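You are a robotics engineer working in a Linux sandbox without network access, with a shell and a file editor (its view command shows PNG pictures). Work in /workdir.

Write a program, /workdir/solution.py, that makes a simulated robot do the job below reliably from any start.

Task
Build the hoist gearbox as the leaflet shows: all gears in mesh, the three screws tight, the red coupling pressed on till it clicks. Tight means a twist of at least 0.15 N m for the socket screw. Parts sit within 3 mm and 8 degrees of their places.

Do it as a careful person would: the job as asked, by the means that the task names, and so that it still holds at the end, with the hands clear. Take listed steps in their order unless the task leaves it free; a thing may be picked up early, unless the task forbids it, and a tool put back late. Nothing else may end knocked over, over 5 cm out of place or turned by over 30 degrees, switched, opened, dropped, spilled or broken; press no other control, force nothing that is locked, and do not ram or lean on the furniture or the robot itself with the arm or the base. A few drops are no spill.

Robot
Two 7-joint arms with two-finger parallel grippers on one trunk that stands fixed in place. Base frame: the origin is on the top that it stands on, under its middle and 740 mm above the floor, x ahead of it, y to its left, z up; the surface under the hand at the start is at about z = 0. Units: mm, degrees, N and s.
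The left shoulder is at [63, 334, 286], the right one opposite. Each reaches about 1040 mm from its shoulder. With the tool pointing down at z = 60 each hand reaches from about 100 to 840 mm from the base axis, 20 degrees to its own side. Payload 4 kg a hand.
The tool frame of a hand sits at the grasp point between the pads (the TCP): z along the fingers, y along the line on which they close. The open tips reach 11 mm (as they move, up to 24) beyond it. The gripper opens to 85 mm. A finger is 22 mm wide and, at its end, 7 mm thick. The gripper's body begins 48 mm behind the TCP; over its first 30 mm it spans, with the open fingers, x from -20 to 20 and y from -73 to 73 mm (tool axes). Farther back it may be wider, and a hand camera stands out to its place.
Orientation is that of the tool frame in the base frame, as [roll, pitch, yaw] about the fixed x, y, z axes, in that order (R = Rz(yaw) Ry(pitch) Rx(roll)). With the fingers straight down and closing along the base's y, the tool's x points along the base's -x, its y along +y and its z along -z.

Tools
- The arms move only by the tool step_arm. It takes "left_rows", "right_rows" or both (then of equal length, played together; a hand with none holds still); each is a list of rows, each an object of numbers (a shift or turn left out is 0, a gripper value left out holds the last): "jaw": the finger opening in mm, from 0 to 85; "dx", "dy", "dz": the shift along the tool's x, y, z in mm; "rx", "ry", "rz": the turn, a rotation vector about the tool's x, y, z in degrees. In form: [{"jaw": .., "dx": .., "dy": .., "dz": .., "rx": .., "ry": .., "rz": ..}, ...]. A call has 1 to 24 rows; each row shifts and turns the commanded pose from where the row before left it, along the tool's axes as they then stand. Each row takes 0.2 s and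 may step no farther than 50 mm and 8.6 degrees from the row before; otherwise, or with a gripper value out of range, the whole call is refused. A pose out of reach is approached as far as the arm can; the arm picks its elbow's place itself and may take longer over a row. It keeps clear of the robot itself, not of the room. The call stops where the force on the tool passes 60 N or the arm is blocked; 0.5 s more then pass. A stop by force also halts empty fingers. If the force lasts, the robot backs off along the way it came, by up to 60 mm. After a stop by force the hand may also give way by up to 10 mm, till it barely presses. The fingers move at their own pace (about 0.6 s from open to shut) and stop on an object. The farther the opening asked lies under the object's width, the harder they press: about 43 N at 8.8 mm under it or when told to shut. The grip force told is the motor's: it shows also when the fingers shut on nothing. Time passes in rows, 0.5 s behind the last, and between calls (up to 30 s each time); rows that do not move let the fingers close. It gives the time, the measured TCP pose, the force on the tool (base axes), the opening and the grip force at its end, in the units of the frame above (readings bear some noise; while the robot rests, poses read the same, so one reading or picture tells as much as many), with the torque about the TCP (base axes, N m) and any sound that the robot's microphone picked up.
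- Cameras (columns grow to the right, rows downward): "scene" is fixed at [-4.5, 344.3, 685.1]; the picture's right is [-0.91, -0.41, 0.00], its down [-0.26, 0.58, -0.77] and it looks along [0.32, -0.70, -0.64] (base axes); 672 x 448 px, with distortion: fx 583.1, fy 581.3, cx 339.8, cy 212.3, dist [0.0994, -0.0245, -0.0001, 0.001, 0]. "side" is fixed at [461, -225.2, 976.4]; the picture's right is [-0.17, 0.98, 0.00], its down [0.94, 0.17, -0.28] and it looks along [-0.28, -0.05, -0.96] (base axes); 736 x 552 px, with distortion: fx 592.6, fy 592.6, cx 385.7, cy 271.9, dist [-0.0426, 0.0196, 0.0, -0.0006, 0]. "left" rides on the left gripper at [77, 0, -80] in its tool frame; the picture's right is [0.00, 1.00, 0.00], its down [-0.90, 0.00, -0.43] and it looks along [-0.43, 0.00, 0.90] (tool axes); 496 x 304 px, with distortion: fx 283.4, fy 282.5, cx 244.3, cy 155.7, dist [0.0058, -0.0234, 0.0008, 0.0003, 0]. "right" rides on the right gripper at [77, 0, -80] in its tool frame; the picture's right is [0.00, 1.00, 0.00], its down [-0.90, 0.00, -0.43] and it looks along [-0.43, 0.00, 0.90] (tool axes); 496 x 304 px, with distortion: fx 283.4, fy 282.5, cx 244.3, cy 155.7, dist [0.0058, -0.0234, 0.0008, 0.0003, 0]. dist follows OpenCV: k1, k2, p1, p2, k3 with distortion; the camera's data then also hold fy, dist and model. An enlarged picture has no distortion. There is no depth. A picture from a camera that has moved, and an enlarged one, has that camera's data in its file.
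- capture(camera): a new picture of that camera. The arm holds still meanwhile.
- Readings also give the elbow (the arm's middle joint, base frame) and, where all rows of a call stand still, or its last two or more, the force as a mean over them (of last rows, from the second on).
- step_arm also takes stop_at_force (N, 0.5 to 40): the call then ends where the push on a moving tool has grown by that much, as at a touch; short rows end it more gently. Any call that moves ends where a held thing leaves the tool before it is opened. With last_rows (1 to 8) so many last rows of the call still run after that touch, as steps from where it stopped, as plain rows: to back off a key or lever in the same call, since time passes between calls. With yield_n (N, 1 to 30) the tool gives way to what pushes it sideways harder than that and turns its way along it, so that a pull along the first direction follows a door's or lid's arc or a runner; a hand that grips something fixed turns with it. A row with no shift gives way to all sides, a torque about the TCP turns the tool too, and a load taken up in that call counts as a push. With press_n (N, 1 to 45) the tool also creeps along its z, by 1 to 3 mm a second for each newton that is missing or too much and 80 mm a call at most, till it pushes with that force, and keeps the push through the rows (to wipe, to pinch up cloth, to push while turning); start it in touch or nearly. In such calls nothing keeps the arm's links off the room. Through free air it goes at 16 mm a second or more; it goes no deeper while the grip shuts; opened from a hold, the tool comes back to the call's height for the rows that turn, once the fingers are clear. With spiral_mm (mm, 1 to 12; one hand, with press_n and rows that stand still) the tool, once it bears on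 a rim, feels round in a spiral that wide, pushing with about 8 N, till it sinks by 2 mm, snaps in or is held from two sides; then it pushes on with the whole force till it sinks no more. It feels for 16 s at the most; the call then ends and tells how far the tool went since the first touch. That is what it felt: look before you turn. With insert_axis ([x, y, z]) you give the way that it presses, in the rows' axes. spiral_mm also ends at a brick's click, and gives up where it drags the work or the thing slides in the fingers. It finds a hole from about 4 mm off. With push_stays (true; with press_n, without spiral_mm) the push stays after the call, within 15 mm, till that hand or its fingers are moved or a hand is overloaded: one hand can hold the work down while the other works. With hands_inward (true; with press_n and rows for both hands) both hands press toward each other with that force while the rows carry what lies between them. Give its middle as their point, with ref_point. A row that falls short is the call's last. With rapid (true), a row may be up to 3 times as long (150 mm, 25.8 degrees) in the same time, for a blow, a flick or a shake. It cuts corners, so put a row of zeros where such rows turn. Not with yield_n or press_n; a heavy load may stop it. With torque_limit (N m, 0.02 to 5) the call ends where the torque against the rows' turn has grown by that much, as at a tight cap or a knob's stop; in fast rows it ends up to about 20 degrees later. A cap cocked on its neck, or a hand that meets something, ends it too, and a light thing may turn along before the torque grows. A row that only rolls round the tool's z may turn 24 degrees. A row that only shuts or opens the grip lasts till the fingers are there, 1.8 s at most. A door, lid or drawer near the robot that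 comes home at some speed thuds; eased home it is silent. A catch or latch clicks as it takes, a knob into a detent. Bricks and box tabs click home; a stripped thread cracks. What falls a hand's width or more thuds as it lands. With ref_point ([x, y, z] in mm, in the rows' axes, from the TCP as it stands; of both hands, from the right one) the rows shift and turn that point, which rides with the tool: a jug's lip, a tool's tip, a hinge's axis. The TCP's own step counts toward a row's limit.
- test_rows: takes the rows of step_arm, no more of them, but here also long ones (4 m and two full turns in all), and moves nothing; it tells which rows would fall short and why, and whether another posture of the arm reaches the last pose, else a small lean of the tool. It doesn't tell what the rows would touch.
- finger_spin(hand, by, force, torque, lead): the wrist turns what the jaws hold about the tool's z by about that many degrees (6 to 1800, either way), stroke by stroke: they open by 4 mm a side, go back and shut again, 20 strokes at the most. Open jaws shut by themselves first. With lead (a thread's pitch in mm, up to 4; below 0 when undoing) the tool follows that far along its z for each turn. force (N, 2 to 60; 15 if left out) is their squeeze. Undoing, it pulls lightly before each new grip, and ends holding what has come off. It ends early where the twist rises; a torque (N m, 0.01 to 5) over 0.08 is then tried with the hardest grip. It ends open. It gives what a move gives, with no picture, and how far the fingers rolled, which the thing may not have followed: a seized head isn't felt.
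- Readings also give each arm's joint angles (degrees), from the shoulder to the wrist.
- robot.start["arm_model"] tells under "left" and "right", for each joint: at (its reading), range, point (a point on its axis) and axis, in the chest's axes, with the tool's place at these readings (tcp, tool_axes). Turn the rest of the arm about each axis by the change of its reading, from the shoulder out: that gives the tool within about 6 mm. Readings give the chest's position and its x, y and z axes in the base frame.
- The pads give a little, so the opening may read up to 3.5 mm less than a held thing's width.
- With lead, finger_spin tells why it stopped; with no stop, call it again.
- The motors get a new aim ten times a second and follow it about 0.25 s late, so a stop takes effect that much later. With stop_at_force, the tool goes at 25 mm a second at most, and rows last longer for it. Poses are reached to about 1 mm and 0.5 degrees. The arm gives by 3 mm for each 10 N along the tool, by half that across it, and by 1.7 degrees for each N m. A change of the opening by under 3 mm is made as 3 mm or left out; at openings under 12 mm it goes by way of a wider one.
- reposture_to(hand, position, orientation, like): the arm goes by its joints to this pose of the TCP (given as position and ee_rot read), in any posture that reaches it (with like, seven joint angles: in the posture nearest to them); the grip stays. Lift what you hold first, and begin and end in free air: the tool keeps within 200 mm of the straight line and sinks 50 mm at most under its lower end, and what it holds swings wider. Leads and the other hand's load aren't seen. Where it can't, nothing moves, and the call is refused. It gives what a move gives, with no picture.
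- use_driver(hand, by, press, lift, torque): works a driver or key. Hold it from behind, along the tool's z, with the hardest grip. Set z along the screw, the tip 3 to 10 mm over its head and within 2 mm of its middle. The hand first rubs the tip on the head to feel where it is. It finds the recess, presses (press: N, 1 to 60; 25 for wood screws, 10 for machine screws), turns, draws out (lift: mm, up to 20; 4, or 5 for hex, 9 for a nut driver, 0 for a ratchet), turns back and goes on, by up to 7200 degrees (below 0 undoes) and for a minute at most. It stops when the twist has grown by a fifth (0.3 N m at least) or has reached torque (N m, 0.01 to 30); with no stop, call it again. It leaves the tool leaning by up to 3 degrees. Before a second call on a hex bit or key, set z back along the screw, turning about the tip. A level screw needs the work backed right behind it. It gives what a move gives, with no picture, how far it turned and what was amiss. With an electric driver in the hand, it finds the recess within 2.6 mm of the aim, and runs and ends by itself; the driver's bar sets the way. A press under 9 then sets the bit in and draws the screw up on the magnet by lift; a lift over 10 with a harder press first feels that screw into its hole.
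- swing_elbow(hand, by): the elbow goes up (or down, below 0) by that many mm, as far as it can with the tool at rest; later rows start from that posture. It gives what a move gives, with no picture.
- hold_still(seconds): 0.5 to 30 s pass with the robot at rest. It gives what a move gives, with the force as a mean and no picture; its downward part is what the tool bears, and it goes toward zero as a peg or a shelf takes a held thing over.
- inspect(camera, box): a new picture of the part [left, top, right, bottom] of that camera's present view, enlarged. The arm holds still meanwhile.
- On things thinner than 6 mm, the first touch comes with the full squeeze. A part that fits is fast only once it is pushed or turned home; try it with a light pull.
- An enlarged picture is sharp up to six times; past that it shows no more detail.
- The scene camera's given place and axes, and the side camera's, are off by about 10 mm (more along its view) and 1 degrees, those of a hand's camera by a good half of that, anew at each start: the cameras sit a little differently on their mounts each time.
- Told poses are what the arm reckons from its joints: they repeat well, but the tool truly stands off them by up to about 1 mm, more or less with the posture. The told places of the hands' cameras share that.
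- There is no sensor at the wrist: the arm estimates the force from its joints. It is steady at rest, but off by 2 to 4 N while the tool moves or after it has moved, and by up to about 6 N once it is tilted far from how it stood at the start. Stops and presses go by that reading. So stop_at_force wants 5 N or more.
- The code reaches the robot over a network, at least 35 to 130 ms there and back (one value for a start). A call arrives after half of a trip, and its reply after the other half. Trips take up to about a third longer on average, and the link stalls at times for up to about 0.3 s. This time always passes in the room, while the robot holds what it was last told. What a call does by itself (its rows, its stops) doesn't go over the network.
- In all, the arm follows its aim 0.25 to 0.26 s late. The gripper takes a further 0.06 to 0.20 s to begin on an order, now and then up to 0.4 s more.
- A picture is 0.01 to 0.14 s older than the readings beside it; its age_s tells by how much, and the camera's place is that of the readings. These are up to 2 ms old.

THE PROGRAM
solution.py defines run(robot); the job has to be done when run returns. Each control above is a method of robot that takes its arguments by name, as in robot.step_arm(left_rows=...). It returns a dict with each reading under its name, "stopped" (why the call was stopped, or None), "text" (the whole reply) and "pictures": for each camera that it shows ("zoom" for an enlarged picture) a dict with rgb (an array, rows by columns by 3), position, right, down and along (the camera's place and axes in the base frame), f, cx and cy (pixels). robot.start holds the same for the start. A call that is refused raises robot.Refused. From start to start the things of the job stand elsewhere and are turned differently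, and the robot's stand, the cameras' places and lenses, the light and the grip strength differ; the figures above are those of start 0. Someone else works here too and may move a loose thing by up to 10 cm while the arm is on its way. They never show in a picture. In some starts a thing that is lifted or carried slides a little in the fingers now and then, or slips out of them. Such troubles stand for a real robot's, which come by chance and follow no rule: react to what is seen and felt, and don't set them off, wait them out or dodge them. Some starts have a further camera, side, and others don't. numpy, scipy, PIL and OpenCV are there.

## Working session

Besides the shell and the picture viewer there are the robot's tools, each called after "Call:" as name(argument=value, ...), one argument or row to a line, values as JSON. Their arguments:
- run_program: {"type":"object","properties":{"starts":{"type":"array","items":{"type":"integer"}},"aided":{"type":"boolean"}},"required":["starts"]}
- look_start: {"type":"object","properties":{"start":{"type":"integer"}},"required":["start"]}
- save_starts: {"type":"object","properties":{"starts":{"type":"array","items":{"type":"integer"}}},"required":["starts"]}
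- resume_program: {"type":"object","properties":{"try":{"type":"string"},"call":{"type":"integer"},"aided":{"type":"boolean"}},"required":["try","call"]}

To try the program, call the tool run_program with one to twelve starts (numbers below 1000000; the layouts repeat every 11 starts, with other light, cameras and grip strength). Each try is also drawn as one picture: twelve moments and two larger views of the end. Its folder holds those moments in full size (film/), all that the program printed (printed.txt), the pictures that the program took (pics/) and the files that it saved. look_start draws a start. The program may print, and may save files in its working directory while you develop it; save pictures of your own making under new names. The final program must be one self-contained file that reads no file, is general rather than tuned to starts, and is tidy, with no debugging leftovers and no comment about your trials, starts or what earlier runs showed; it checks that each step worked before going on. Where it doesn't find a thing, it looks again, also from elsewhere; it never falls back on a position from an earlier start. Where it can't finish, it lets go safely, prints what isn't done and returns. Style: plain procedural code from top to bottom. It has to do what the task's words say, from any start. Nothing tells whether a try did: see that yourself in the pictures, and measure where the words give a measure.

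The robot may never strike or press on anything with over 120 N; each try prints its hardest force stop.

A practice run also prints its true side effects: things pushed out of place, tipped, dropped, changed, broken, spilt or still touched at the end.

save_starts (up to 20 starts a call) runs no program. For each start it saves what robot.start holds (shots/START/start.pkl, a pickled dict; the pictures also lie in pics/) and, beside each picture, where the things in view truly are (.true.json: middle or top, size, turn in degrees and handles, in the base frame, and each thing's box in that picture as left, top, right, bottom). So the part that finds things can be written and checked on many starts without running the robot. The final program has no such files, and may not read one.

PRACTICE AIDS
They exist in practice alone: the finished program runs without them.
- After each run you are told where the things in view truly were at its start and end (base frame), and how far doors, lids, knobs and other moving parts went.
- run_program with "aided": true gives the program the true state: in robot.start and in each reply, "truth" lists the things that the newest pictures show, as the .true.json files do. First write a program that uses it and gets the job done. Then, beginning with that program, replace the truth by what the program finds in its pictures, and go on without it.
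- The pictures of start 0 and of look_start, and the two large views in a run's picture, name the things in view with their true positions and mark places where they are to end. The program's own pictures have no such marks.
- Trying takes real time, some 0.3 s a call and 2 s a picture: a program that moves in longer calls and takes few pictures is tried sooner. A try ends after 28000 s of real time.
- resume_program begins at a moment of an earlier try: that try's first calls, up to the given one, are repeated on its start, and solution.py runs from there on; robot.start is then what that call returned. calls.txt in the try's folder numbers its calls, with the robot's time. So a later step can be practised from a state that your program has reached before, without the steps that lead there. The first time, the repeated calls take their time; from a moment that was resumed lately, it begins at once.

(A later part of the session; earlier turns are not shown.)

```bash
cd /workdir && wc -l src/*.py dev/*.py && cat src/a_shapes.py
```

```text
   209 src/a_shapes.py
   254 src/b_motion.py
   247 src/c_vision.py
   262 src/d_survey.py
   288 src/e_handle.py
   206 src/f_steps.py
    30 dev/ba.py
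    39 dev/ba2.py
    13 dev/build.py
     9 dev/ed.py
    56 dev/hooks.py
    75 dev/lib0.py
    15 dev/mont.py
    55 dev/off.py
   211 dev/p1.py
   114 dev/p2.py
    66 dev/p3.py
   180 dev/p4.py
    35 dev/p5.py
    26 dev/parts.py
    45 dev/parts2.py
    36 dev/parts3.py
    11 dev/pk.py
    21 dev/prof.py
    13 dev/sum.py
    13 dev/t_all.py
    17 dev/t_find.py
    17 dev/t_flip.py
    16 dev/t_play.py
    29 dev/t_reach.py
    23 dev/t_round.py
    32 dev/t_screw.py
    28 dev/t_screw2.py
    16 dev/t_steps.py
    37 dev/t_sun.py
     8 dev/t_survey.py
    48 dev/t_topple.py
    63 dev/vis0.py
    19 dev/x1.py
    29 dev/x2.py
    12 dev/x3.py
    14 dev/x4.py
    21 dev/x5.py
    10 dev/x6.py
    21 dev/x7.py
    12 dev/x8.py
    28 dev/x9.py
  3029 total
"""Builds the hoist gearbox with the right arm and its hand camera. Units: mm, degrees, N."""
import contextlib
import itertools

import cv2
import numpy as np
from scipy.optimize import least_squares
from scipy.spatial.transform import Rotation

UP = np.array([0.0, 0.0, 1.0])
LEVEL = np.eye(3)
S = {}  # what is known so far: readings, camera correction, housing, parts


class Failed(Exception):
    """A step that cannot be done."""


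class Retry(Exception):
    """A try that went wrong and may be made again."""


# ---------------------------------------------------------------- geometry

def turn(vector):
    return Rotation.from_rotvec(vector, degrees=True).as_matrix()


def turn_of(R):
    return Rotation.from_matrix(R).as_rotvec(degrees=True)


def yawed(angle):
    return turn(UP * angle)


def heading(angle):
    return np.array([np.cos(np.radians(angle)), np.sin(np.radians(angle)), 0.0])


def bearing(v):
    return np.degrees(np.arctan2(v[1], v[0]))


def wrap(angle, period=360.0):
    return (angle + period / 2) % period - period / 2


def flat(v):
    return np.hypot(v[..., 0], v[..., 1])


def joined(outer, inner):
    """A pose given in the frame of another pose, in that one's frame."""
    return outer[0] + outer[1] @ inner[0], outer[1] @ inner[1]


def inverse(pose):
    return -pose[0] @ pose[1], pose[1].T


def unit(v):
    return v / np.linalg.norm(v)


def tilt(R):
    return np.degrees(np.arccos(np.clip(R[2, 2], -1, 1)))


# ---------------------------------------------------------------- shapes of the parts
# An outline is an array of rows [point, tangent] in a part's frame, whose origin is the middle of its foot.

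def circle(radius, z, middle=(0, 0, 0)):
    a = np.linspace(0, 2 * np.pi, int(16 + 2 * radius), endpoint=False)
    return np.stack([middle[0] + radius * np.cos(a), middle[1] + radius * np.sin(a), z + 0 * a,
                     -np.sin(a), np.cos(a), 0 * a], 1)


def line(a, b, count):
    a, b = np.array(a, float), np.array(b, float)
    points = a + (b - a) * (np.arange(count)[:, None] + 0.5) / count
    return np.hstack([points, np.tile((b - a) / np.linalg.norm(b - a), (count, 1))])


def moved(outline, p, R):
    return np.hstack([outline[:, :3] @ R.T + p, outline[:, 3:] @ R.T])


def repeated(outline, count, start=0.0):
    return np.vstack([moved(outline, 0, yawed(start + 360 * i / count)) for i in range(count)])


def chain(corners, z, count):
    return np.vstack([line((*a, z), (*b, z), count) for a, b in zip(corners, corners[1:])])


def teeth(count, z, flank):
    """A gear's top outline; flank lists (radius, half thickness) from a tooth's root to its tip."""
    corners = [(r, -w) for r, w in flank] + flank[::-1]
    corners.append((yawed(360 / count) @ [flank[0][0], -flank[0][1], 0])[:2])
    return repeated(chain(corners, z, 1), count)


def circles(profile, middle=(0, 0, 0)):
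    return np.vstack([circle(radius, z, middle) for radius, z in profile])


def posts(circle_radius, start, radius, top):
    return [(*circle_radius * heading(start + angle)[:2], 0, radius, top) for angle in (0, 120, 240)]


PIN_CIRCLE, SCREW_CIRCLE = 33.75, 82.9
FLOOR, PIN_TOP, BOSS_TOP, LUG_TOP, COUPLING_SEAT, SHAFT_TOP = 16.0, 33.2, 24.0, 32.0, 76.0, 92.2
SCREW_ASIDE = 6.5  # how far the pads' middle is from a screw's axis
PIN = circles([(3.8, PIN_TOP), (5.0, 32.0)])
BOSS = circles([(4.05, 23.1), (4.95, BOSS_TOP), (10.2, BOSS_TOP), (11.0, 23.1)], (SCREW_CIRCLE, 0, 0))
LUG = circles([(4.5, 15.1), (5.4, 16.0), (10.2, 16.0), (11.0, 15.2)], (SCREW_CIRCLE, 0, 0))
LIP = circles([(64.1, 21.0), (66.0, 20.8), (71.0, FLOOR)])
DOG = chain([(5.6, -4), (13.6, -4), (13.6, 4), (5.6, 4), (5.6, -4)], 28.6, 4)
GREY = ((-0.25, -0.28, -9), (0.22, 0.2, 9))

# edges: the outline that a picture shows; rounds: cylinders (radius, from z, to z) that hide edges and show side lines.
# solids: rings (x, y, inner radius, outer radius, top) to keep clear of.
# pitch: the turn after which the part looks the same; 0 stands for a round part.
# skin: circles on its surface; tone: limits of their log red/green, green/blue and brightness.
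# hint: the score in a wide view that is worth a close look; proof: the agreement needed in that.
# width: between the jaws; grip: the finger tips' height over its foot; press: the opening and height for pushing on it.
# sides: the first bearing of a grip and the step to the next; aside: where the pads' middle goes, if not on the axis.
KINDS = {
    'housing': dict(
        edges=np.vstack([PIN, repeated(moved(PIN, [PIN_CIRCLE, 0, 0], LEVEL), 3), repeated(BOSS, 3, 60)]), rounds=[],
        solids=[(0, 0, 0, 71, FLOOR), (0, 0, 62.6, 67, 21), (0, 0, 0, 5, PIN_TOP), *posts(PIN_CIRCLE, 0, 5, PIN_TOP),
                *posts(SCREW_CIRCLE, 60, 11, BOSS_TOP), *posts(83.5, 0, 9, 12.5), *posts(80, 0, 12, 5.5),
                *posts(91.5, 4.3, 6, 5.5), *posts(91.5, -4.3, 6, 5.5)],
        pitch=120, radius=72, height=34, skin=[(50, FLOOR)], tone=((-0.17, -0.19, -9), GREY[1]), hint=0.3, proof=0.5),
    'cover': dict(
        edges=np.vstack([circles([(7.5, 53.3), (8.4, 54.2), (18.2, 54.2), (19.1, 53.3), (70.3, 32)]), repeated(LUG, 3)]),
        rounds=[(19.1, 32.0, 53.3), (70.8, 0.0, 31.2)],
        solids=[(0, 0, 0, 71, 32), (0, 0, 0, 19.1, 54.2), *posts(SCREW_CIRCLE, 0, 11, 16)],
        pitch=120, radius=71, height=54.2, skin=[(45, 32)], tone=((-2, -2, -9), (0.05, -0.05, 9)), hint=0.42, proof=0.45,
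        count=1, width=38.2, grip=35, sides=(60, 120), press=(20, 54.2)),
    'ring': dict(
        edges=np.vstack([teeth(42, 18, [(55.74, 2.75), (53.07, 1.72), (50.6, 0.84)]), circle(62.25, 18)]), rounds=[],
        solids=[(0, 0, 50.6, 62.3, 18)],
        pitch=360 / 42, radius=62.3, height=18, skin=[(59, 18)], tone=GREY, hint=0.33, proof=0.5,
        count=1, width=12.4, grip=6.5, sides=(90, 360 / 42), aside=[(0, 56.07), (0, -56.07)]),
    'planet': dict(
        edges=np.vstack([teeth(15, 16, [(15.75, 2.0), (18.4, 1.75), (21.1, 0.72)]), circle(8.15, 16)]), rounds=[],
        solids=[(0, 0, 0, 21.1, 16)],
        pitch=24, radius=21.1, height=16, skin=[(12, 16)], tone=GREY, hint=0.42, proof=0.5,
        count=3, width=41.9, grip=8, sides=(90, 12), press=(19, 16)),
    'coupling': dict(
        edges=np.vstack([circles([(14.6, 21.1), (15.0, 20.4), (15.0, 0.7)]), repeated(DOG, 3)]),
        rounds=[(15.0, 0.7, 20.4)], solids=[(0, 0, 0, 15, 29)],
        pitch=120, radius=15, height=29, skin=[(11, 21)], tone=((0.35, -9, -9), (9, 0.4, 9)), hint=0.35, proof=0.4,
        count=1, width=30, grip=5, press=(0, 29)),
    'sun': dict(
        edges=np.vstack([teeth(12, 16, [(12.04, 2.0), (14.75, 1.73), (17.3, 0.74)]),
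                         circles([(5.8, 76.2), (7.0, 75.0), (10.3, 24.2), (11.5, 22.9)])]),
        rounds=[(7.0, 24.2, 75.0), (11.5, 16.0, 22.9)], solids=[(0, 0, 0, 17.3, 24), (0, 0, 0, 7, 76.2)],
        pitch=30, radius=17.3, height=76.2, skin=[(4, 76), (7, 50), (12, 16)], tone=GREY, hint=0.3, proof=0.5,
        count=1, width=14, grip=25, press=(26, 16)),
    'screw': dict(
        edges=circles([(6.25, 24.0), (3.7, 24.1), (6.5, 16.2)]), rounds=[(6.5, 16.2, 23.6), (3.9, 9.0, 16.0)],
        solids=[(0, 0, 0, 6.5, 24)],
        pitch=0, radius=6.5, height=24, skin=[(5, 24), (6, 20)], tone=((-0.3, -0.35, -9), (0.4, 0.45, 0)),
        hint=0.6, proof=0.5, count=3, width=13, grip=17.5, aside=[(SCREW_ASIDE, 0)]),
    'bush': dict(
        edges=circles([(8.0, 15.4), (7.15, 16.3), (6.1, 16.3), (5.25, 15.4), (8.0, 0.8)]), rounds=[(8.0, 0.8, 15.4)],
        solids=[(0, 0, 0, 8, 16.3)],
        pitch=0, radius=8, height=16.3, skin=[(6.6, 16.3), (8, 10), (8, 5)], tone=((0.02, 0.12, -1), (0.6, 2, 1)),
        hint=0.52, proof=0.5, count=4, width=16, grip=4.5, press=(11, 16.3)),
}


def toppled(upright, angle, foot, middle, profile, lines=(), **changes):
    """The shape of a part that has toppled by the angle towards its frame's x, with its foot's middle at this height.
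    The frame stands on the table, under the point of the part's axis that is given by middle."""
    body = np.array([-middle * np.sin(np.radians(angle)), 0, foot]), turn([0, angle, 0])
    discs = [(body[0] + z * body[1][:, 2], radius) for radius, low, high in profile
             for z in np.linspace(low + min(radius / 2, 4), high - min(radius / 2, 4), 2 + int((high - low) / radius))]
    rings = [(p[0], 0, 0, radius, p[2] + (radius if angle < 180 else 4)) for p, radius in discs]
    shape = dict(upright, body=body, becomes=upright, rounds=profile, solids=rings, pitch=360, grip=2.5,
                 sides=(0, 180 if angle < 180 else 10), aside=[(0, 0)],
                 edges=circles([*((radius, z) for radius, *ends in profile for z in ends), *lines]),
                 radius=max(abs(x) + radius for x, _, _, radius, _ in rings), height=max(ring[4] for ring in rings))
    return shape | changes


# body: the pose in the frame of the part that edges, rounds and skin belong to. becomes: its shape after a quarter turn.
# pinch: the x and z of the finger tips for that turn.
LYING_COUPLING = toppled(KINDS['coupling'], 90, 15, 11, [(15, 0.3, 21), (12, 21, 28.6)], [(15, 16.3)], pinch=(0, 11))
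LYING_SCREW = toppled(KINDS['screw'], 78, 3.6, 16, [(3.9, 0.3, 16), (6.5, 16, 24)], pinch=(-2, 10))
TOPPLED = dict(
    bush=[toppled(KINDS['bush'], 90, 8, 8.1, [(8, 0.2, 16)], pitch=180, pinch=(1.5, 10))],
    planet=[toppled(KINDS['planet'], 90, 20.8, 8, [(20.5, 0, 16)], pitch=180, pinch=(1.5, 12))],
    sun=[toppled(KINDS['sun'], 99.7, 19.6, 38, [(17, 0, 16), (11.5, 16, 23.6), (7, 23.6, 76)], pinch=(0, 11.5))],
    screw=[LYING_SCREW, toppled(KINDS['screw'], 180, 24, 0, LYING_SCREW['rounds'], pitch=0, pinch=(4, 11), width=7.8,
                                grip=10, becomes=LYING_SCREW)],
    coupling=[LYING_COUPLING, toppled(KINDS['coupling'], 180, 29, 0, [(15, 0.3, 21)], [(7.3, 0)], pitch=0, pinch=(-4, 14),
                                      grip=10, becomes=LYING_COUPLING)])


def body_of(shape):
    return shape.get('body', (np.zeros(3), LEVEL))


def extent(shape):
    return max(shape['radius'], flat(shape['edges']).max())
```

```bash
cd /workdir && cat src/b_motion.py
```

```text
# ---------------------------------------------------------------- the hand and the room round it
# side: the bearing of the hand camera from the tool. lean: the tool's tilt about the jaws' closing line,
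# above 0 with the camera on top. A part is a dict of its kind, shape, position p and axes R.

WRIST_LENGTH, ELBOW_FOLD = 309.0, 250.0  # TCP to wrist; the least distance of wrist and shoulder


def hand_axes(side, lean=0.0):
    return yawed(side) @ turn([0, -lean, 0]) @ np.diag([1.0, -1.0, -1.0])


def side_of(R):
    return bearing(R[:, 1]) + 90


def tool(hand='right'):
    reading = S['reading']
    return (np.array(reading[hand + '_position'], float),
            Rotation.from_euler('xyz', reading[hand + '_ee_rot'], degrees=True).as_matrix())


def finger_tip(opening):
    """How far the finger tips reach beyond the TCP."""
    return 24.0 - 57 + np.sqrt(57 ** 2 - (opening / 2 - 5.5) ** 2)


def azimuth(p):
    return bearing(p - S['shoulder'])


def beside_base(radius, around, z):
    return S['shoulder'] * [1, 1, 0] + radius * heading(around) + z * UP


def twist_of(p, R):
    """About the angle of the arm's last joint in this pose."""
    return wrap(side_of(R) - azimuth(p))


def wrist_room(p, R):
    """How much farther the wrist is from the shoulder than the folded elbow allows."""
    return np.linalg.norm(p - WRIST_LENGTH * R[:, 2] - S['shoulder']) - ELBOW_FOLD


def in_reach(p, R):
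    """Whether the joints allow the pose, with the wrist and elbow well away from the trunk and the other arm."""
    aside = azimuth(p - WRIST_LENGTH * R[:, 2]) - azimuth(p)
    return wrist_room(p, R) > 6 and abs(twist_of(p, R)) < 130 and (aside < 15 or azimuth(p) + 2 * aside < 100)


def box_points(spans, spacing):
    """Points along the edges of a box."""
    grid = np.stack(np.meshgrid(*(np.linspace(a, b, int(abs(b - a) / spacing) + 2) for a, b in spans)), -1).reshape(-1, 3)
    return grid[np.isclose(grid[:, :, None], spans).any(2).sum(1) >= 2]


def hand_points(narrow, wide):
    """Points on the hand, in the tool frame, that take in the fingers from the one opening to the other."""
    tip, inner, outer = finger_tip(narrow), narrow / 2, wide / 2
    finger = np.vstack([box_points([(-11, 11), (inner, outer + 7.5), (tip - 11, tip)], 5),
                        box_points([(-11, 11), (inner, outer + 13.5), (tip - 36, tip - 11)], 9),
                        box_points([(-20, 20), (inner, outer + 31), (-78, tip - 36)], 14)])
    return np.vstack([finger, finger * [1, -1, 1], box_points([(-20, 20), (-20, 20), (-55, -48)], 7),
                      box_points([(-56, 40), (-40, 40), (-170, -55)], 16),
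                      box_points([(40, 102), (-22, 22), (-112, -76)], 12),
                      box_points([(-36, 36), (-36, 36), (-WRIST_LENGTH, -170)], 30)])


def pose_of(part):
    return part['p'], part['R']


def part_points(shape):
    """Points round a part's foot, in its own frame."""
    return np.vstack([circle(outer, 0, (x, y, 0))[::3, :3] for x, y, _, outer, _ in shape['solids']])


def solids(without=None, doubt=0.0):
    """The known things as upright rings (x, y, inner radius, outer radius, top), the arm's own column first.
    Loose parts are widened by the doubt, since someone may have moved them."""
    rings = [(*S['shoulder'][:2], 0, 52, 300)]
    for part in S['parts']:
        if part is not without:
            for x, y, inner, outer, top in part['shape']['solids']:
                middle = part['p'] + part['R'] @ [x, y, top]
                extra = 0 if part['home'] else doubt
                rings.append((*middle[:2], inner - extra, outer + extra, middle[2]))
    return np.array(rings)


def clearances(points, rings):
    """Each point's distance from the rings."""
    r = flat(points[:, None, :2] - rings[:, :2])
    sideways = np.maximum(r - rings[:, 3], np.where(rings[:, 2] > 0, rings[:, 2] - r, -np.inf))
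    return np.maximum(sideways, points[:, 2:] - rings[:, 4]).min(1)


def hand_clearance(points, rings):
    """The hand's distance from the rings, and from the leaflet that leans back behind the farthest part."""
    return min(clearances(points, rings).min(), (S['far edge'] + 0.5 * points[:, 2] - points[:, 0]).min())


# ---------------------------------------------------------------- moving the arm

def rows_along(start, poses):
    """Rows that lead through the poses, in the steps that the arm takes. Also gives the pose where they end."""
    rows, (p, R) = [], start
    for p_next, R_next in poses:
        shift, rotation = np.round(R.T @ (p_next - p), 1), np.round(turn_of(R.T @ R_next), 2)
        rows.append(dict(zip(('dx', 'dy', 'dz', 'rx', 'ry', 'rz'), map(float, np.r_[shift, rotation]))))
        p, R = p + R @ shift, R @ turn(rotation)
    return rows, (p, R)


def between(start, end, step, angle=8.0):
    (p0, R0), (p1, R1) = start, end
    rotation = turn_of(R1 @ R0.T)
    count = max(1, int(np.ceil(max(np.linalg.norm(p1 - p0) / step, np.linalg.norm(rotation) / angle))))
    return [(p0 + (p1 - p0) * t, turn(rotation * t) @ R0) for t in np.arange(1, count + 1) / count]


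def has_slipped():
    return S['held'] and S['reading']['right_opening'] < S['held']['width'] - 4.5


def play(robot, poses, jaws=(), **options):
    """Runs the right hand through the poses. Gives why it was stopped, or None."""
    for first in range(0, len(poses), 24):
        rows, end = rows_along(S['aim'], poses[first:first + 24])
        for row, jaw in zip(rows, jaws[first:]):
            if jaw is not None:
                row['jaw'] = float(jaw)
        reading = S['reading'] = robot.step_arm(right_rows=rows, **options)
        S['aim'] = tool() if reading['stopped'] or 'press_n' in options else end
        S['clicked'] |= 'snap' in reading['text'] or 'click' in reading['text']
        note_reply(reading, options)  #dbg
        if has_slipped():
            raise Retry('it slipped out of the fingers')
        if reading['stopped']:
            return reading['stopped']
    return None


def move(robot, p, R=None, step=25.0, **options):
    return play(robot, between(S['aim'], (p, S['aim'][1] if R is None else R), step), **options)


def rise(robot, height, step=15.0):
    return move(robot, S['aim'][0] + height * UP, step=step)


def set_jaws(robot, opening):
    play(robot, [S['aim']], [opening])
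    return S['reading']['right_opening']


def swing(start, end, step):
    """Poses that lead straight across, but round the arm's base, so that neither elbow nor last joint meets its limit."""
    r0, r1 = radii = [flat(p - S['shoulder']) for p, _ in (start, end)]
    ends = np.array([np.r_[azimuth(p), p[2], twist_of(p, R), turn_of(yawed(-azimuth(p)) @ R @ hand_axes(twist_of(p, R)).T)]
                     for p, R in (start, end)])
    last_joint = S['reading']['right_joint angles'][6]
    ends[0, 2] = last_joint + wrap(ends[0, 2] - last_joint)
    span = ends[1] - ends[0]
    length = np.linalg.norm([r1 - r0, np.radians(span[0]) * max(radii), span[1]])
    count = max(1, int(np.ceil(max(length / step, np.linalg.norm([span[0] + span[2], *span[3:]]) / 7.5))))
    poses = [start]
    for t in np.arange(1, count) / count:
        around, z, twist, *tilted = ends[0] + span * t
        whole, done, left = np.array([1, t, 1 - t]) * np.sinc(span[0] / 180 * np.array([1, t, 1 - t]))
        radius = max(min(radii), r0 * r1 * whole / (r0 * done + r1 * left))
        p, R = beside_base(radius, around, z), yawed(around) @ turn(tilted) @ hand_axes(twist)
        while wrist_room(p, R) < 3:
            p = p + 2 * heading(around)
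        poses += between(poses[-1], (p, R), min(48, 1.4 * step), 8.4)
    return (poses + between(poses[-1], end, min(48, 1.4 * step), 8.4))[1:]


def cross(robot, p, R, jaws=None):
    """Goes up as far as the things on the way make it needful, and across until the hand is over the pose."""
    held, (p0, R0), opening = S['held'], S['aim'], S['reading']['right_opening']
    hand = hand_points(*sorted([opening, opening if jaws is None else jaws]))
    load = part_points(held['shape']) @ held['in hand'][1].T + held['in hand'][0] if held else hand[:1]
    rings, step = solids(held, 100)[1:], 26 if held else 45
    for height in np.arange(min(p0[2], p[2]), 330, 6):
        start, end = (np.r_[p0[:2], max(p0[2], height)], R0), (np.r_[p[:2], max(p[2], height)], R)
        clouds = (np.vstack([hand, load]) @ Rq.T + q for q, Rq in [start] + swing(start, end, 15))
        if all(cloud[:, 2].min() > 22 and (not len(rings) or clearances(cloud, rings).min() > 8) for cloud in clouds):
            break
    up = between(S['aim'], start, step / 2)
    check_arrival(play(robot, up + swing(start, end, step), [None] * len(up) + [jaws]), end[0])


def come_down(robot, p, R):
    if S['aim'][0][2] > p[2] + 0.5:
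        check_arrival(move(robot, p, R, 5, stop_at_force=14), p)
    if np.linalg.norm(tool()[0] - p) > 2 and not S['held']:
        S['aim'] = tool()
        move(robot, p, R)


def check_arrival(stopped, p):
    if stopped or np.linalg.norm(tool()[0] - p) > 8:
        S['stale'] = True
        raise Retry(f'the hand did not get to its place ({stopped})')


def travel(robot, p, R, jaws=None):
    cross(robot, p, R, jaws)
    come_down(robot, p, R)


def settle(robot, p, R, point, within):
    """Comes down to the pose, and anew until this point of the tool frame is measured near enough to its place."""
    R_aim, wanted, lags = R @ tool()[1].T @ S['aim'][1], p + R @ point, []
    for _ in range(5):
        lags.append(S['aim'][0] - tool()[0] + (S['aim'][1] - tool()[1]) @ point)
        p_aim = wanted + np.mean(lags[1:] or lags, 0) - R_aim @ point
        play(robot, between(S['aim'], (p_aim + 6 * UP, R_aim), 12) + [(p_aim + z * UP, R_aim) for z in (6, 3, 0)])
        if flat(wanted - tool()[0] - tool()[1] @ point) < within:
            return


def mind_elbow(robot, limit=50):
    """Brings the elbow back over the arm, high up and aside, if it has wandered off or the wrist has flipped over."""
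    for radius, z, lean in ((330, 300, 12), (430, 240, 35), (500, 260, 55)):
        joints = S['reading']['right_joint angles']
        if (abs(joints[2]) > limit or abs(joints[4]) > 100) and not S['held']:
            p, R = beside_base(radius, -45, z), hand_axes(-45, lean)
            with contextlib.suppress(Retry):
                travel(robot, p, R)
            if tool()[0][2] > 200:
                with contextlib.suppress(robot.Refused):
                    S['reading'] = robot.reposture_to(
                        hand='right', position=p.tolist(), like=[-45, -5, 0, 114, 0, 59, 0],
                        orientation=Rotation.from_matrix(R).as_euler('xyz', degrees=True).tolist())
                    note_reply(S['reading'], 'reposture')  #dbg
                    limit = 50
            S['aim'] = tool()


def park_left_arm(robot):
    p, R = tool('left')
    shoulder = np.array(robot.start['arm_model']['left']['point'][0]) * [1, 1, 0]
    around = bearing(p - shoulder)
    poses = [(p, R)]
    for t in np.linspace(0.25, 1, 4):
        goal = shoulder + 330 * heading(around + (30 - around) * t) + 390 * UP
        poses += between(poses[-1], (goal, yawed((30 - around) * t) @ R), 45)
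    rows, _ = rows_along(poses[0], poses[1:])
    for first in range(0, len(rows), 24):
        S['reading'] = robot.step_arm(left_rows=rows[first:first + 24])
```

```bash
cd /workdir && cat src/c_vision.py
```

```text
# ---------------------------------------------------------------- seeing
# A view is an enlarged picture of the hand camera with its corrected place (eye) and axes.

def place_camera(view):
    view['eye'] = view['told_eye'] + view['told_axes'] @ S['mount'][:3]
    view['axes'] = view['told_axes'] @ turn(S['mount'][3:])


def project(view, points):
    d = (points - view['eye']) @ view['axes']
    return d[..., :2] / np.maximum(d[..., 2:], 1.0) * view['f'] + view['centre']


def pixels_per_mm(view, p):
    return view['f'] / max((p - view['eye']) @ view['axes'][:, 2], 50.0)


def sample(image, uv):
    uv = np.clip(uv, -9000, 9000).astype(np.float32)
    return cv2.remap(image, uv[..., 0], uv[..., 1], cv2.INTER_LINEAR)


def look(robot, point=None, radius=None):
    """A view of the ball round the point, or else of all that the hand camera sees."""
    p, R = tool()
    lens = S['lens']
    size = np.array(lens['size'], float)
    box = np.r_[0, 0, size]
    if point is not None:
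        wide = dict(lens, told_eye=p + R @ lens['offset'], told_axes=R @ lens['axes'])
        place_camera(wide)
        half = size * np.clip(radius * pixels_per_mm(wide, point) / size[1], 1 / 12, 1 / 2)
        middle = np.clip(project(wide, point), half, size - half)
        box = np.r_[middle - half, middle + half]
    picture = robot.inspect(camera='right', box=[int(round(b)) for b in box])['pictures']['zoom']
    view = dict(rgb=np.asarray(picture['rgb']), f=picture['f'], centre=np.array([picture['cx'], picture['cy']]),
                told_eye=np.array(picture['position'], float), told_axes=camera_axes(picture),
                tool=(p, R), opening=S['reading']['right_opening'])
    prepare(view)
    return view


def camera_axes(picture):
    return Rotation.from_matrix(np.stack([picture['right'], picture['down'], picture['along']], 1)).as_matrix()


def prepare(view):
    """Adds the corrected camera, the picture's gradients and the mask of what the fingers leave free."""
    place_camera(view)
    view['image'] = np.sqrt(view['rgb'].astype(np.float32) / 255 + 0.01)
    view['gradient'] = np.dstack(gradients(view['image'], max(0.8, view['f'] / 1000)))
    free = np.ones(view['rgb'].shape[:2], np.uint8)
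    (p, R), half, tip = view['tool'], view['opening'] / 2, finger_tip(view['opening'])
    for sign, (thick, low, high) in itertools.product((-1, 1), ((8, 0.5, -38), (14, -12, -38), (40, -34, -55))):
        corners = np.array(list(itertools.product((-11.5, 11.5), (sign * half, sign * (half + thick)),
                                                  (tip + low, tip + high))))
        cv2.fillConvexPoly(free, cv2.convexHull(project(view, corners @ R.T + p).round().astype(np.int32)), 0)
    view['free'] = cv2.erode(free, np.ones((5, 5)), borderValue=0).astype(np.float32)


def gradients(image, blur):
    smooth = cv2.GaussianBlur(image, (0, 0), blur)
    return cv2.Sobel(smooth, -1, 1, 0) / 8, cv2.Sobel(smooth, -1, 0, 1) / 8


def visible_edges(view, shape, p, R):
    """The shape's outline in the base frame, with its cylinders' side lines and without what they hide."""
    p, R = joined((p, R), body_of(shape))
    eye = R.T @ (view['eye'] - p)
    outline = [shape['edges']]
    for radius, low, high in shape['rounds']:
        if flat(eye) > 1.5 * radius and high - low > 7:
            for sign in (-1, 1):
                foot = radius * heading(bearing(eye) + sign * np.degrees(np.arccos(radius / flat(eye))))
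                outline.append(line(foot + low * UP, foot + high * UP, int(3 + (high - low) / 3)))
    outline = np.vstack(outline)
    rays = eye - outline[:, :3]
    shown = np.ones(len(outline), bool)
    for radius, low, high in shape['rounds']:
        limits = np.sort((np.array([[low + 0.05], [high - 0.05]]) - outline[:, 2]) / rays[:, 2], 0).clip(0, 1)
        nearest = np.clip(-(outline[:, :2] * rays[:, :2]).sum(1) / flat(rays) ** 2, *limits)
        shown &= (limits[1] <= limits[0]) | (flat(outline[:, :3] + nearest[:, None] * rays) > radius - 0.1)
    return moved(outline[shown], p, R)


def scan(view, outline, p, R, span, res, yaws):
    """Scores the outline (part frame) at each yaw, shifted in steps of res up to span in the part's own plane."""
    pad = int(flat(outline).max() / res) + 2
    half = int(span / res) + pad
    size = (2 * half + 1,) * 2
    image = cv2.GaussianBlur(view['image'], (0, 0), max(0.1, 0.4 * res * pixels_per_mm(view, p)))
    lens = np.array([[view['f'], 0, view['centre'][0]], [0, view['f'], view['centre'][1]], [0, 0, 1]])
    scores = np.zeros((len(yaws), *size), np.float32)
    layers = np.round(outline[:, 2] / (2 * res))
    for layer in np.unique(layers):
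        part = outline[layers == layer]
        corner = p + R @ [-half * res, -half * res, part[:, 2].mean()] - view['eye']
        plane = lens @ view['axes'].T @ np.stack([R[:, 0] * res, R[:, 1] * res, corner], 1)
        warped, free = (cv2.warpPerspective(im, plane, size, flags=cv2.INTER_LINEAR | cv2.WARP_INVERSE_MAP)
                        for im in (image, view['free']))
        gx, gy = gradients(warped, 0.6)
        weight = cv2.erode(free, np.ones((3, 3))) / ((gx * gx + gy * gy).sum(2) + 0.02 ** 2)
        fields = (gx * gx - gy * gy).sum(2) * weight, (2 * gx * gy).sum(2) * weight
        for score, yaw in zip(scores, yaws):
            turned = moved(part, 0, yawed(yaw))
            columns, rows = np.round(turned[:, :2].T / res + pad).astype(int)
            for field, wanted in zip(fields, (turned[:, 4] ** 2 - turned[:, 3] ** 2, -2 * turned[:, 3] * turned[:, 4])):
                kernel = np.zeros((2 * pad + 1,) * 2, np.float32)
                np.add.at(kernel, (rows, columns), wanted)
                score += cv2.filter2D(field, -1, kernel, borderType=cv2.BORDER_CONSTANT)
    return scores[:, pad:-pad, pad:-pad] / len(outline)


def search(view, outline, p, R, span, res, yaws, count=1, apart=10.0):
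    """The best few poses of a scan, each as (score, position, axes)."""
    scores = scan(view, outline, p, R, span, res, yaws)
    best, middle = scores.max(0), scores.shape[1] // 2
    found = []
    for _ in range(count):
        row, column = np.unravel_index(best.argmax(), best.shape)
        found.append((best[row, column], p + R @ [(column - middle) * res, (row - middle) * res, 0],
                      R @ yawed(yaws[scores[:, row, column].argmax()])))
        cv2.circle(best, (int(column), int(row)), int(apart / res), -1, -1)
    return found


def match(view, outline, reach):
    """Looks across each outline point, up to reach mm, for an edge that runs along it."""
    uv = project(view, outline[:, :3])
    along = project(view, outline[:, :3] + 0.1 * outline[:, 3:]) - uv
    normal = along[:, ::-1] * [1, -1] / (np.linalg.norm(along, axis=1, keepdims=True) + 1e-9)
    limit = max(1.2, reach * pixels_per_mm(view, outline[:, :3].mean(0)))
    offsets = np.linspace(-limit, limit, 25)
    g = sample(view['gradient'], uv[:, None] + offsets[:, None] * normal[:, None])
    across = np.linalg.norm(g[..., :3] * normal[:, :1, None] + g[..., 3:] * normal[:, 1:, None], axis=2)
    peaks = (across[:, 1:-1] >= across[:, :-2]) & (across[:, 1:-1] > across[:, 2:])
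    peaks &= across[:, 1:-1] > np.maximum(0.008, 0.88 * np.linalg.norm(g, axis=2)[:, 1:-1])
    merit = peaks * np.sqrt(across[:, 1:-1]) * np.exp(-(offsets[1:-1] / limit) ** 2)
    shown = sample(view['free'], uv[None])[0] > 0.5
    hit = shown & (merit.max(1) > 0)
    return shown, hit, uv + offsets[1:-1][merit.argmax(1), None] * normal, normal


def misfit(view, points, targets, normals):
    """The points' distances in pixels from their edges, and how these change with the points."""
    uv = project(view, points)
    depth = (points - view['eye']) @ view['axes'][:, 2:]
    slope = np.c_[normals * view['f'], -(normals * (uv - view['centre'])).sum(1)] / depth
    return ((uv - targets) * normals).sum(1), slope @ view['axes'].T


def robust_step(errors, jacobian, drift, slack, width):
    """A Gauss-Newton step with outliers weighted down; slack says how far each unknown may drift."""
    weights = 1 / (1 + (errors / width) ** 2)
    stiffness = 1 / (np.asarray(slack, float) + 1e-4) ** 2
    return -np.linalg.solve((jacobian.T * weights) @ jacobian + np.diag(stiffness),
                            jacobian.T @ (weights * errors) + stiffness * drift)


def fit(views, shape, p, R, slack, reaches=(1.2, 0.7, 0.45, 0.3)):
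    """Refines a pose on the views' edges; slack is for shifts along and turns about the base axes."""
    p0, R0 = p, R
    for reach in reaches:
        pairs = []
        for view in views:
            outline = visible_edges(view, shape, p, R)
            _, hit, targets, normals = match(view, outline, reach)
            pairs.append((view, (outline[hit, :3] - p) @ R, targets[hit], normals[hit]))
        width = max(0.5, 0.4 * reach * pixels_per_mm(views[0], p))
        for _ in range(4):
            errors, jacobian = [], []
            for view, points, targets, normals in pairs:
                error, slope = misfit(view, points @ R.T + p, targets, normals)
                errors.append(error)
                jacobian.append(np.c_[slope, np.radians(np.cross(points @ R.T, slope))])
            step = robust_step(np.concatenate(errors), np.vstack(jacobian), np.r_[p - p0, turn_of(R @ R0.T)],
                               slack, width)
            p, R = p + step[:3], turn(step[3:]) @ R
    return agreement(views, shape, p, R), p, R


def agreement(views, shape, p, R, least=0.5):
    """The share of the shape's edges that the views bear out; it is low too if less than the least share shows."""
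    hits = shown = total = 0
    for view in views:
        outline = visible_edges(view, shape, p, R)
        in_view, hit, _, _ = match(view, outline, 0.25)
        hits, shown, total = hits + hit.sum(), shown + in_view.sum(), total + len(outline)
    return hits / max(shown, least * total)


def yaws_of(shape, res, sway=180.0):
    if not shape['pitch']:
        return [0.0]
    half = min(shape['pitch'] / 2, sway)
    count = int(np.ceil(np.radians(2 * half) * extent(shape) / (1.5 * res)))
    return np.linspace(-half, half, count, endpoint=False)


def locate(view, shape, p, R, span, slack=(9, 9, 0.3, 0, 0, 9), shifts=(0,), sway=180.0):
    """Finds a shape within span and sway of a pose, which may also be off by one of the shifts.
    Gives the agreement and the pose."""
    res = max(0.3, 1.1 / pixels_per_mm(view, p), shape['radius'] / 70)
    outline = moved(visible_edges(view, shape, p, R), -p @ R, R.T)
    _, p, R = max((search(view, outline, p + shift, R, span, res, yaws_of(shape, res, sway))[0] for shift in shifts),
                  key=lambda found: found[0])
    slack = np.multiply(slack, [1, 1, 1, 1, 1, shape['pitch'] > 0])
    return fit([view], shape, p, R, slack, np.array([2, 1.3, 1, 0.6]) * max(res, 0.45))


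def along_sight(p, distances):
    """Shifts along the hand camera's line of sight to the point."""
    sight = p - tool()[0] - tool()[1] @ S['lens']['offset']
    return np.outer(distances, sight / np.linalg.norm(sight))


def tones(rgb, view):
    """The logarithms of red by green, of green by blue, and of green by the view's middling green."""
    red, green, blue = np.moveaxis(rgb + 2.0, -1, 0)
    return np.log(np.stack([red / green, green / blue, green / np.median(view['rgb'][..., 1])], -1))


def in_tone(shape, tone):
    return np.all((tone > shape['tone'][0]) & (tone < shape['tone'][1]), -1)


def tone_fits(view, shape, p, R):
    """Whether a part at this pose would be in plain view, and the picture has its colour there."""
    p, R = joined((p, R), body_of(shape))
    uv = project(view, circles(shape['skin'])[:, :3] @ R.T + p)[None]
    shown = sample(view['free'], uv)[0] > 0.5
    return shown.mean() > 0.7 and in_tone(shape, tones(np.median(sample(view['rgb'], uv)[0][shown], 0), view))


def sightings(view, shape, middle, span):
    """Poses, with the shape's middle near this one, that the edges in a view from above suggest."""
    away = view['eye'] - middle
    R = Rotation.align_vectors([away], [UP])[0].as_matrix()
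    outline = moved(visible_edges(view, shape, middle - shape['height'] / 2 * R[:, 2], R), -middle @ R, R.T)
    outline[:, :2] /= 1 - outline[:, 2:3] / np.linalg.norm(away)
    outline[:, 3:] /= flat(outline[:, 3:])[:, None] + 0.01
    outline[:, 2] = 0
    res = max(0.6, shape['radius'] / 50)
    found = search(view, outline, middle, R, span, res, yaws_of(shape, 1.5 * res), 2 + int(span / 12), shape['radius'] / 2)
    return [(score, p - shape['height'] / 2 * UP, yawed(bearing(R[:, 0]))) for score, p, R in found]
```

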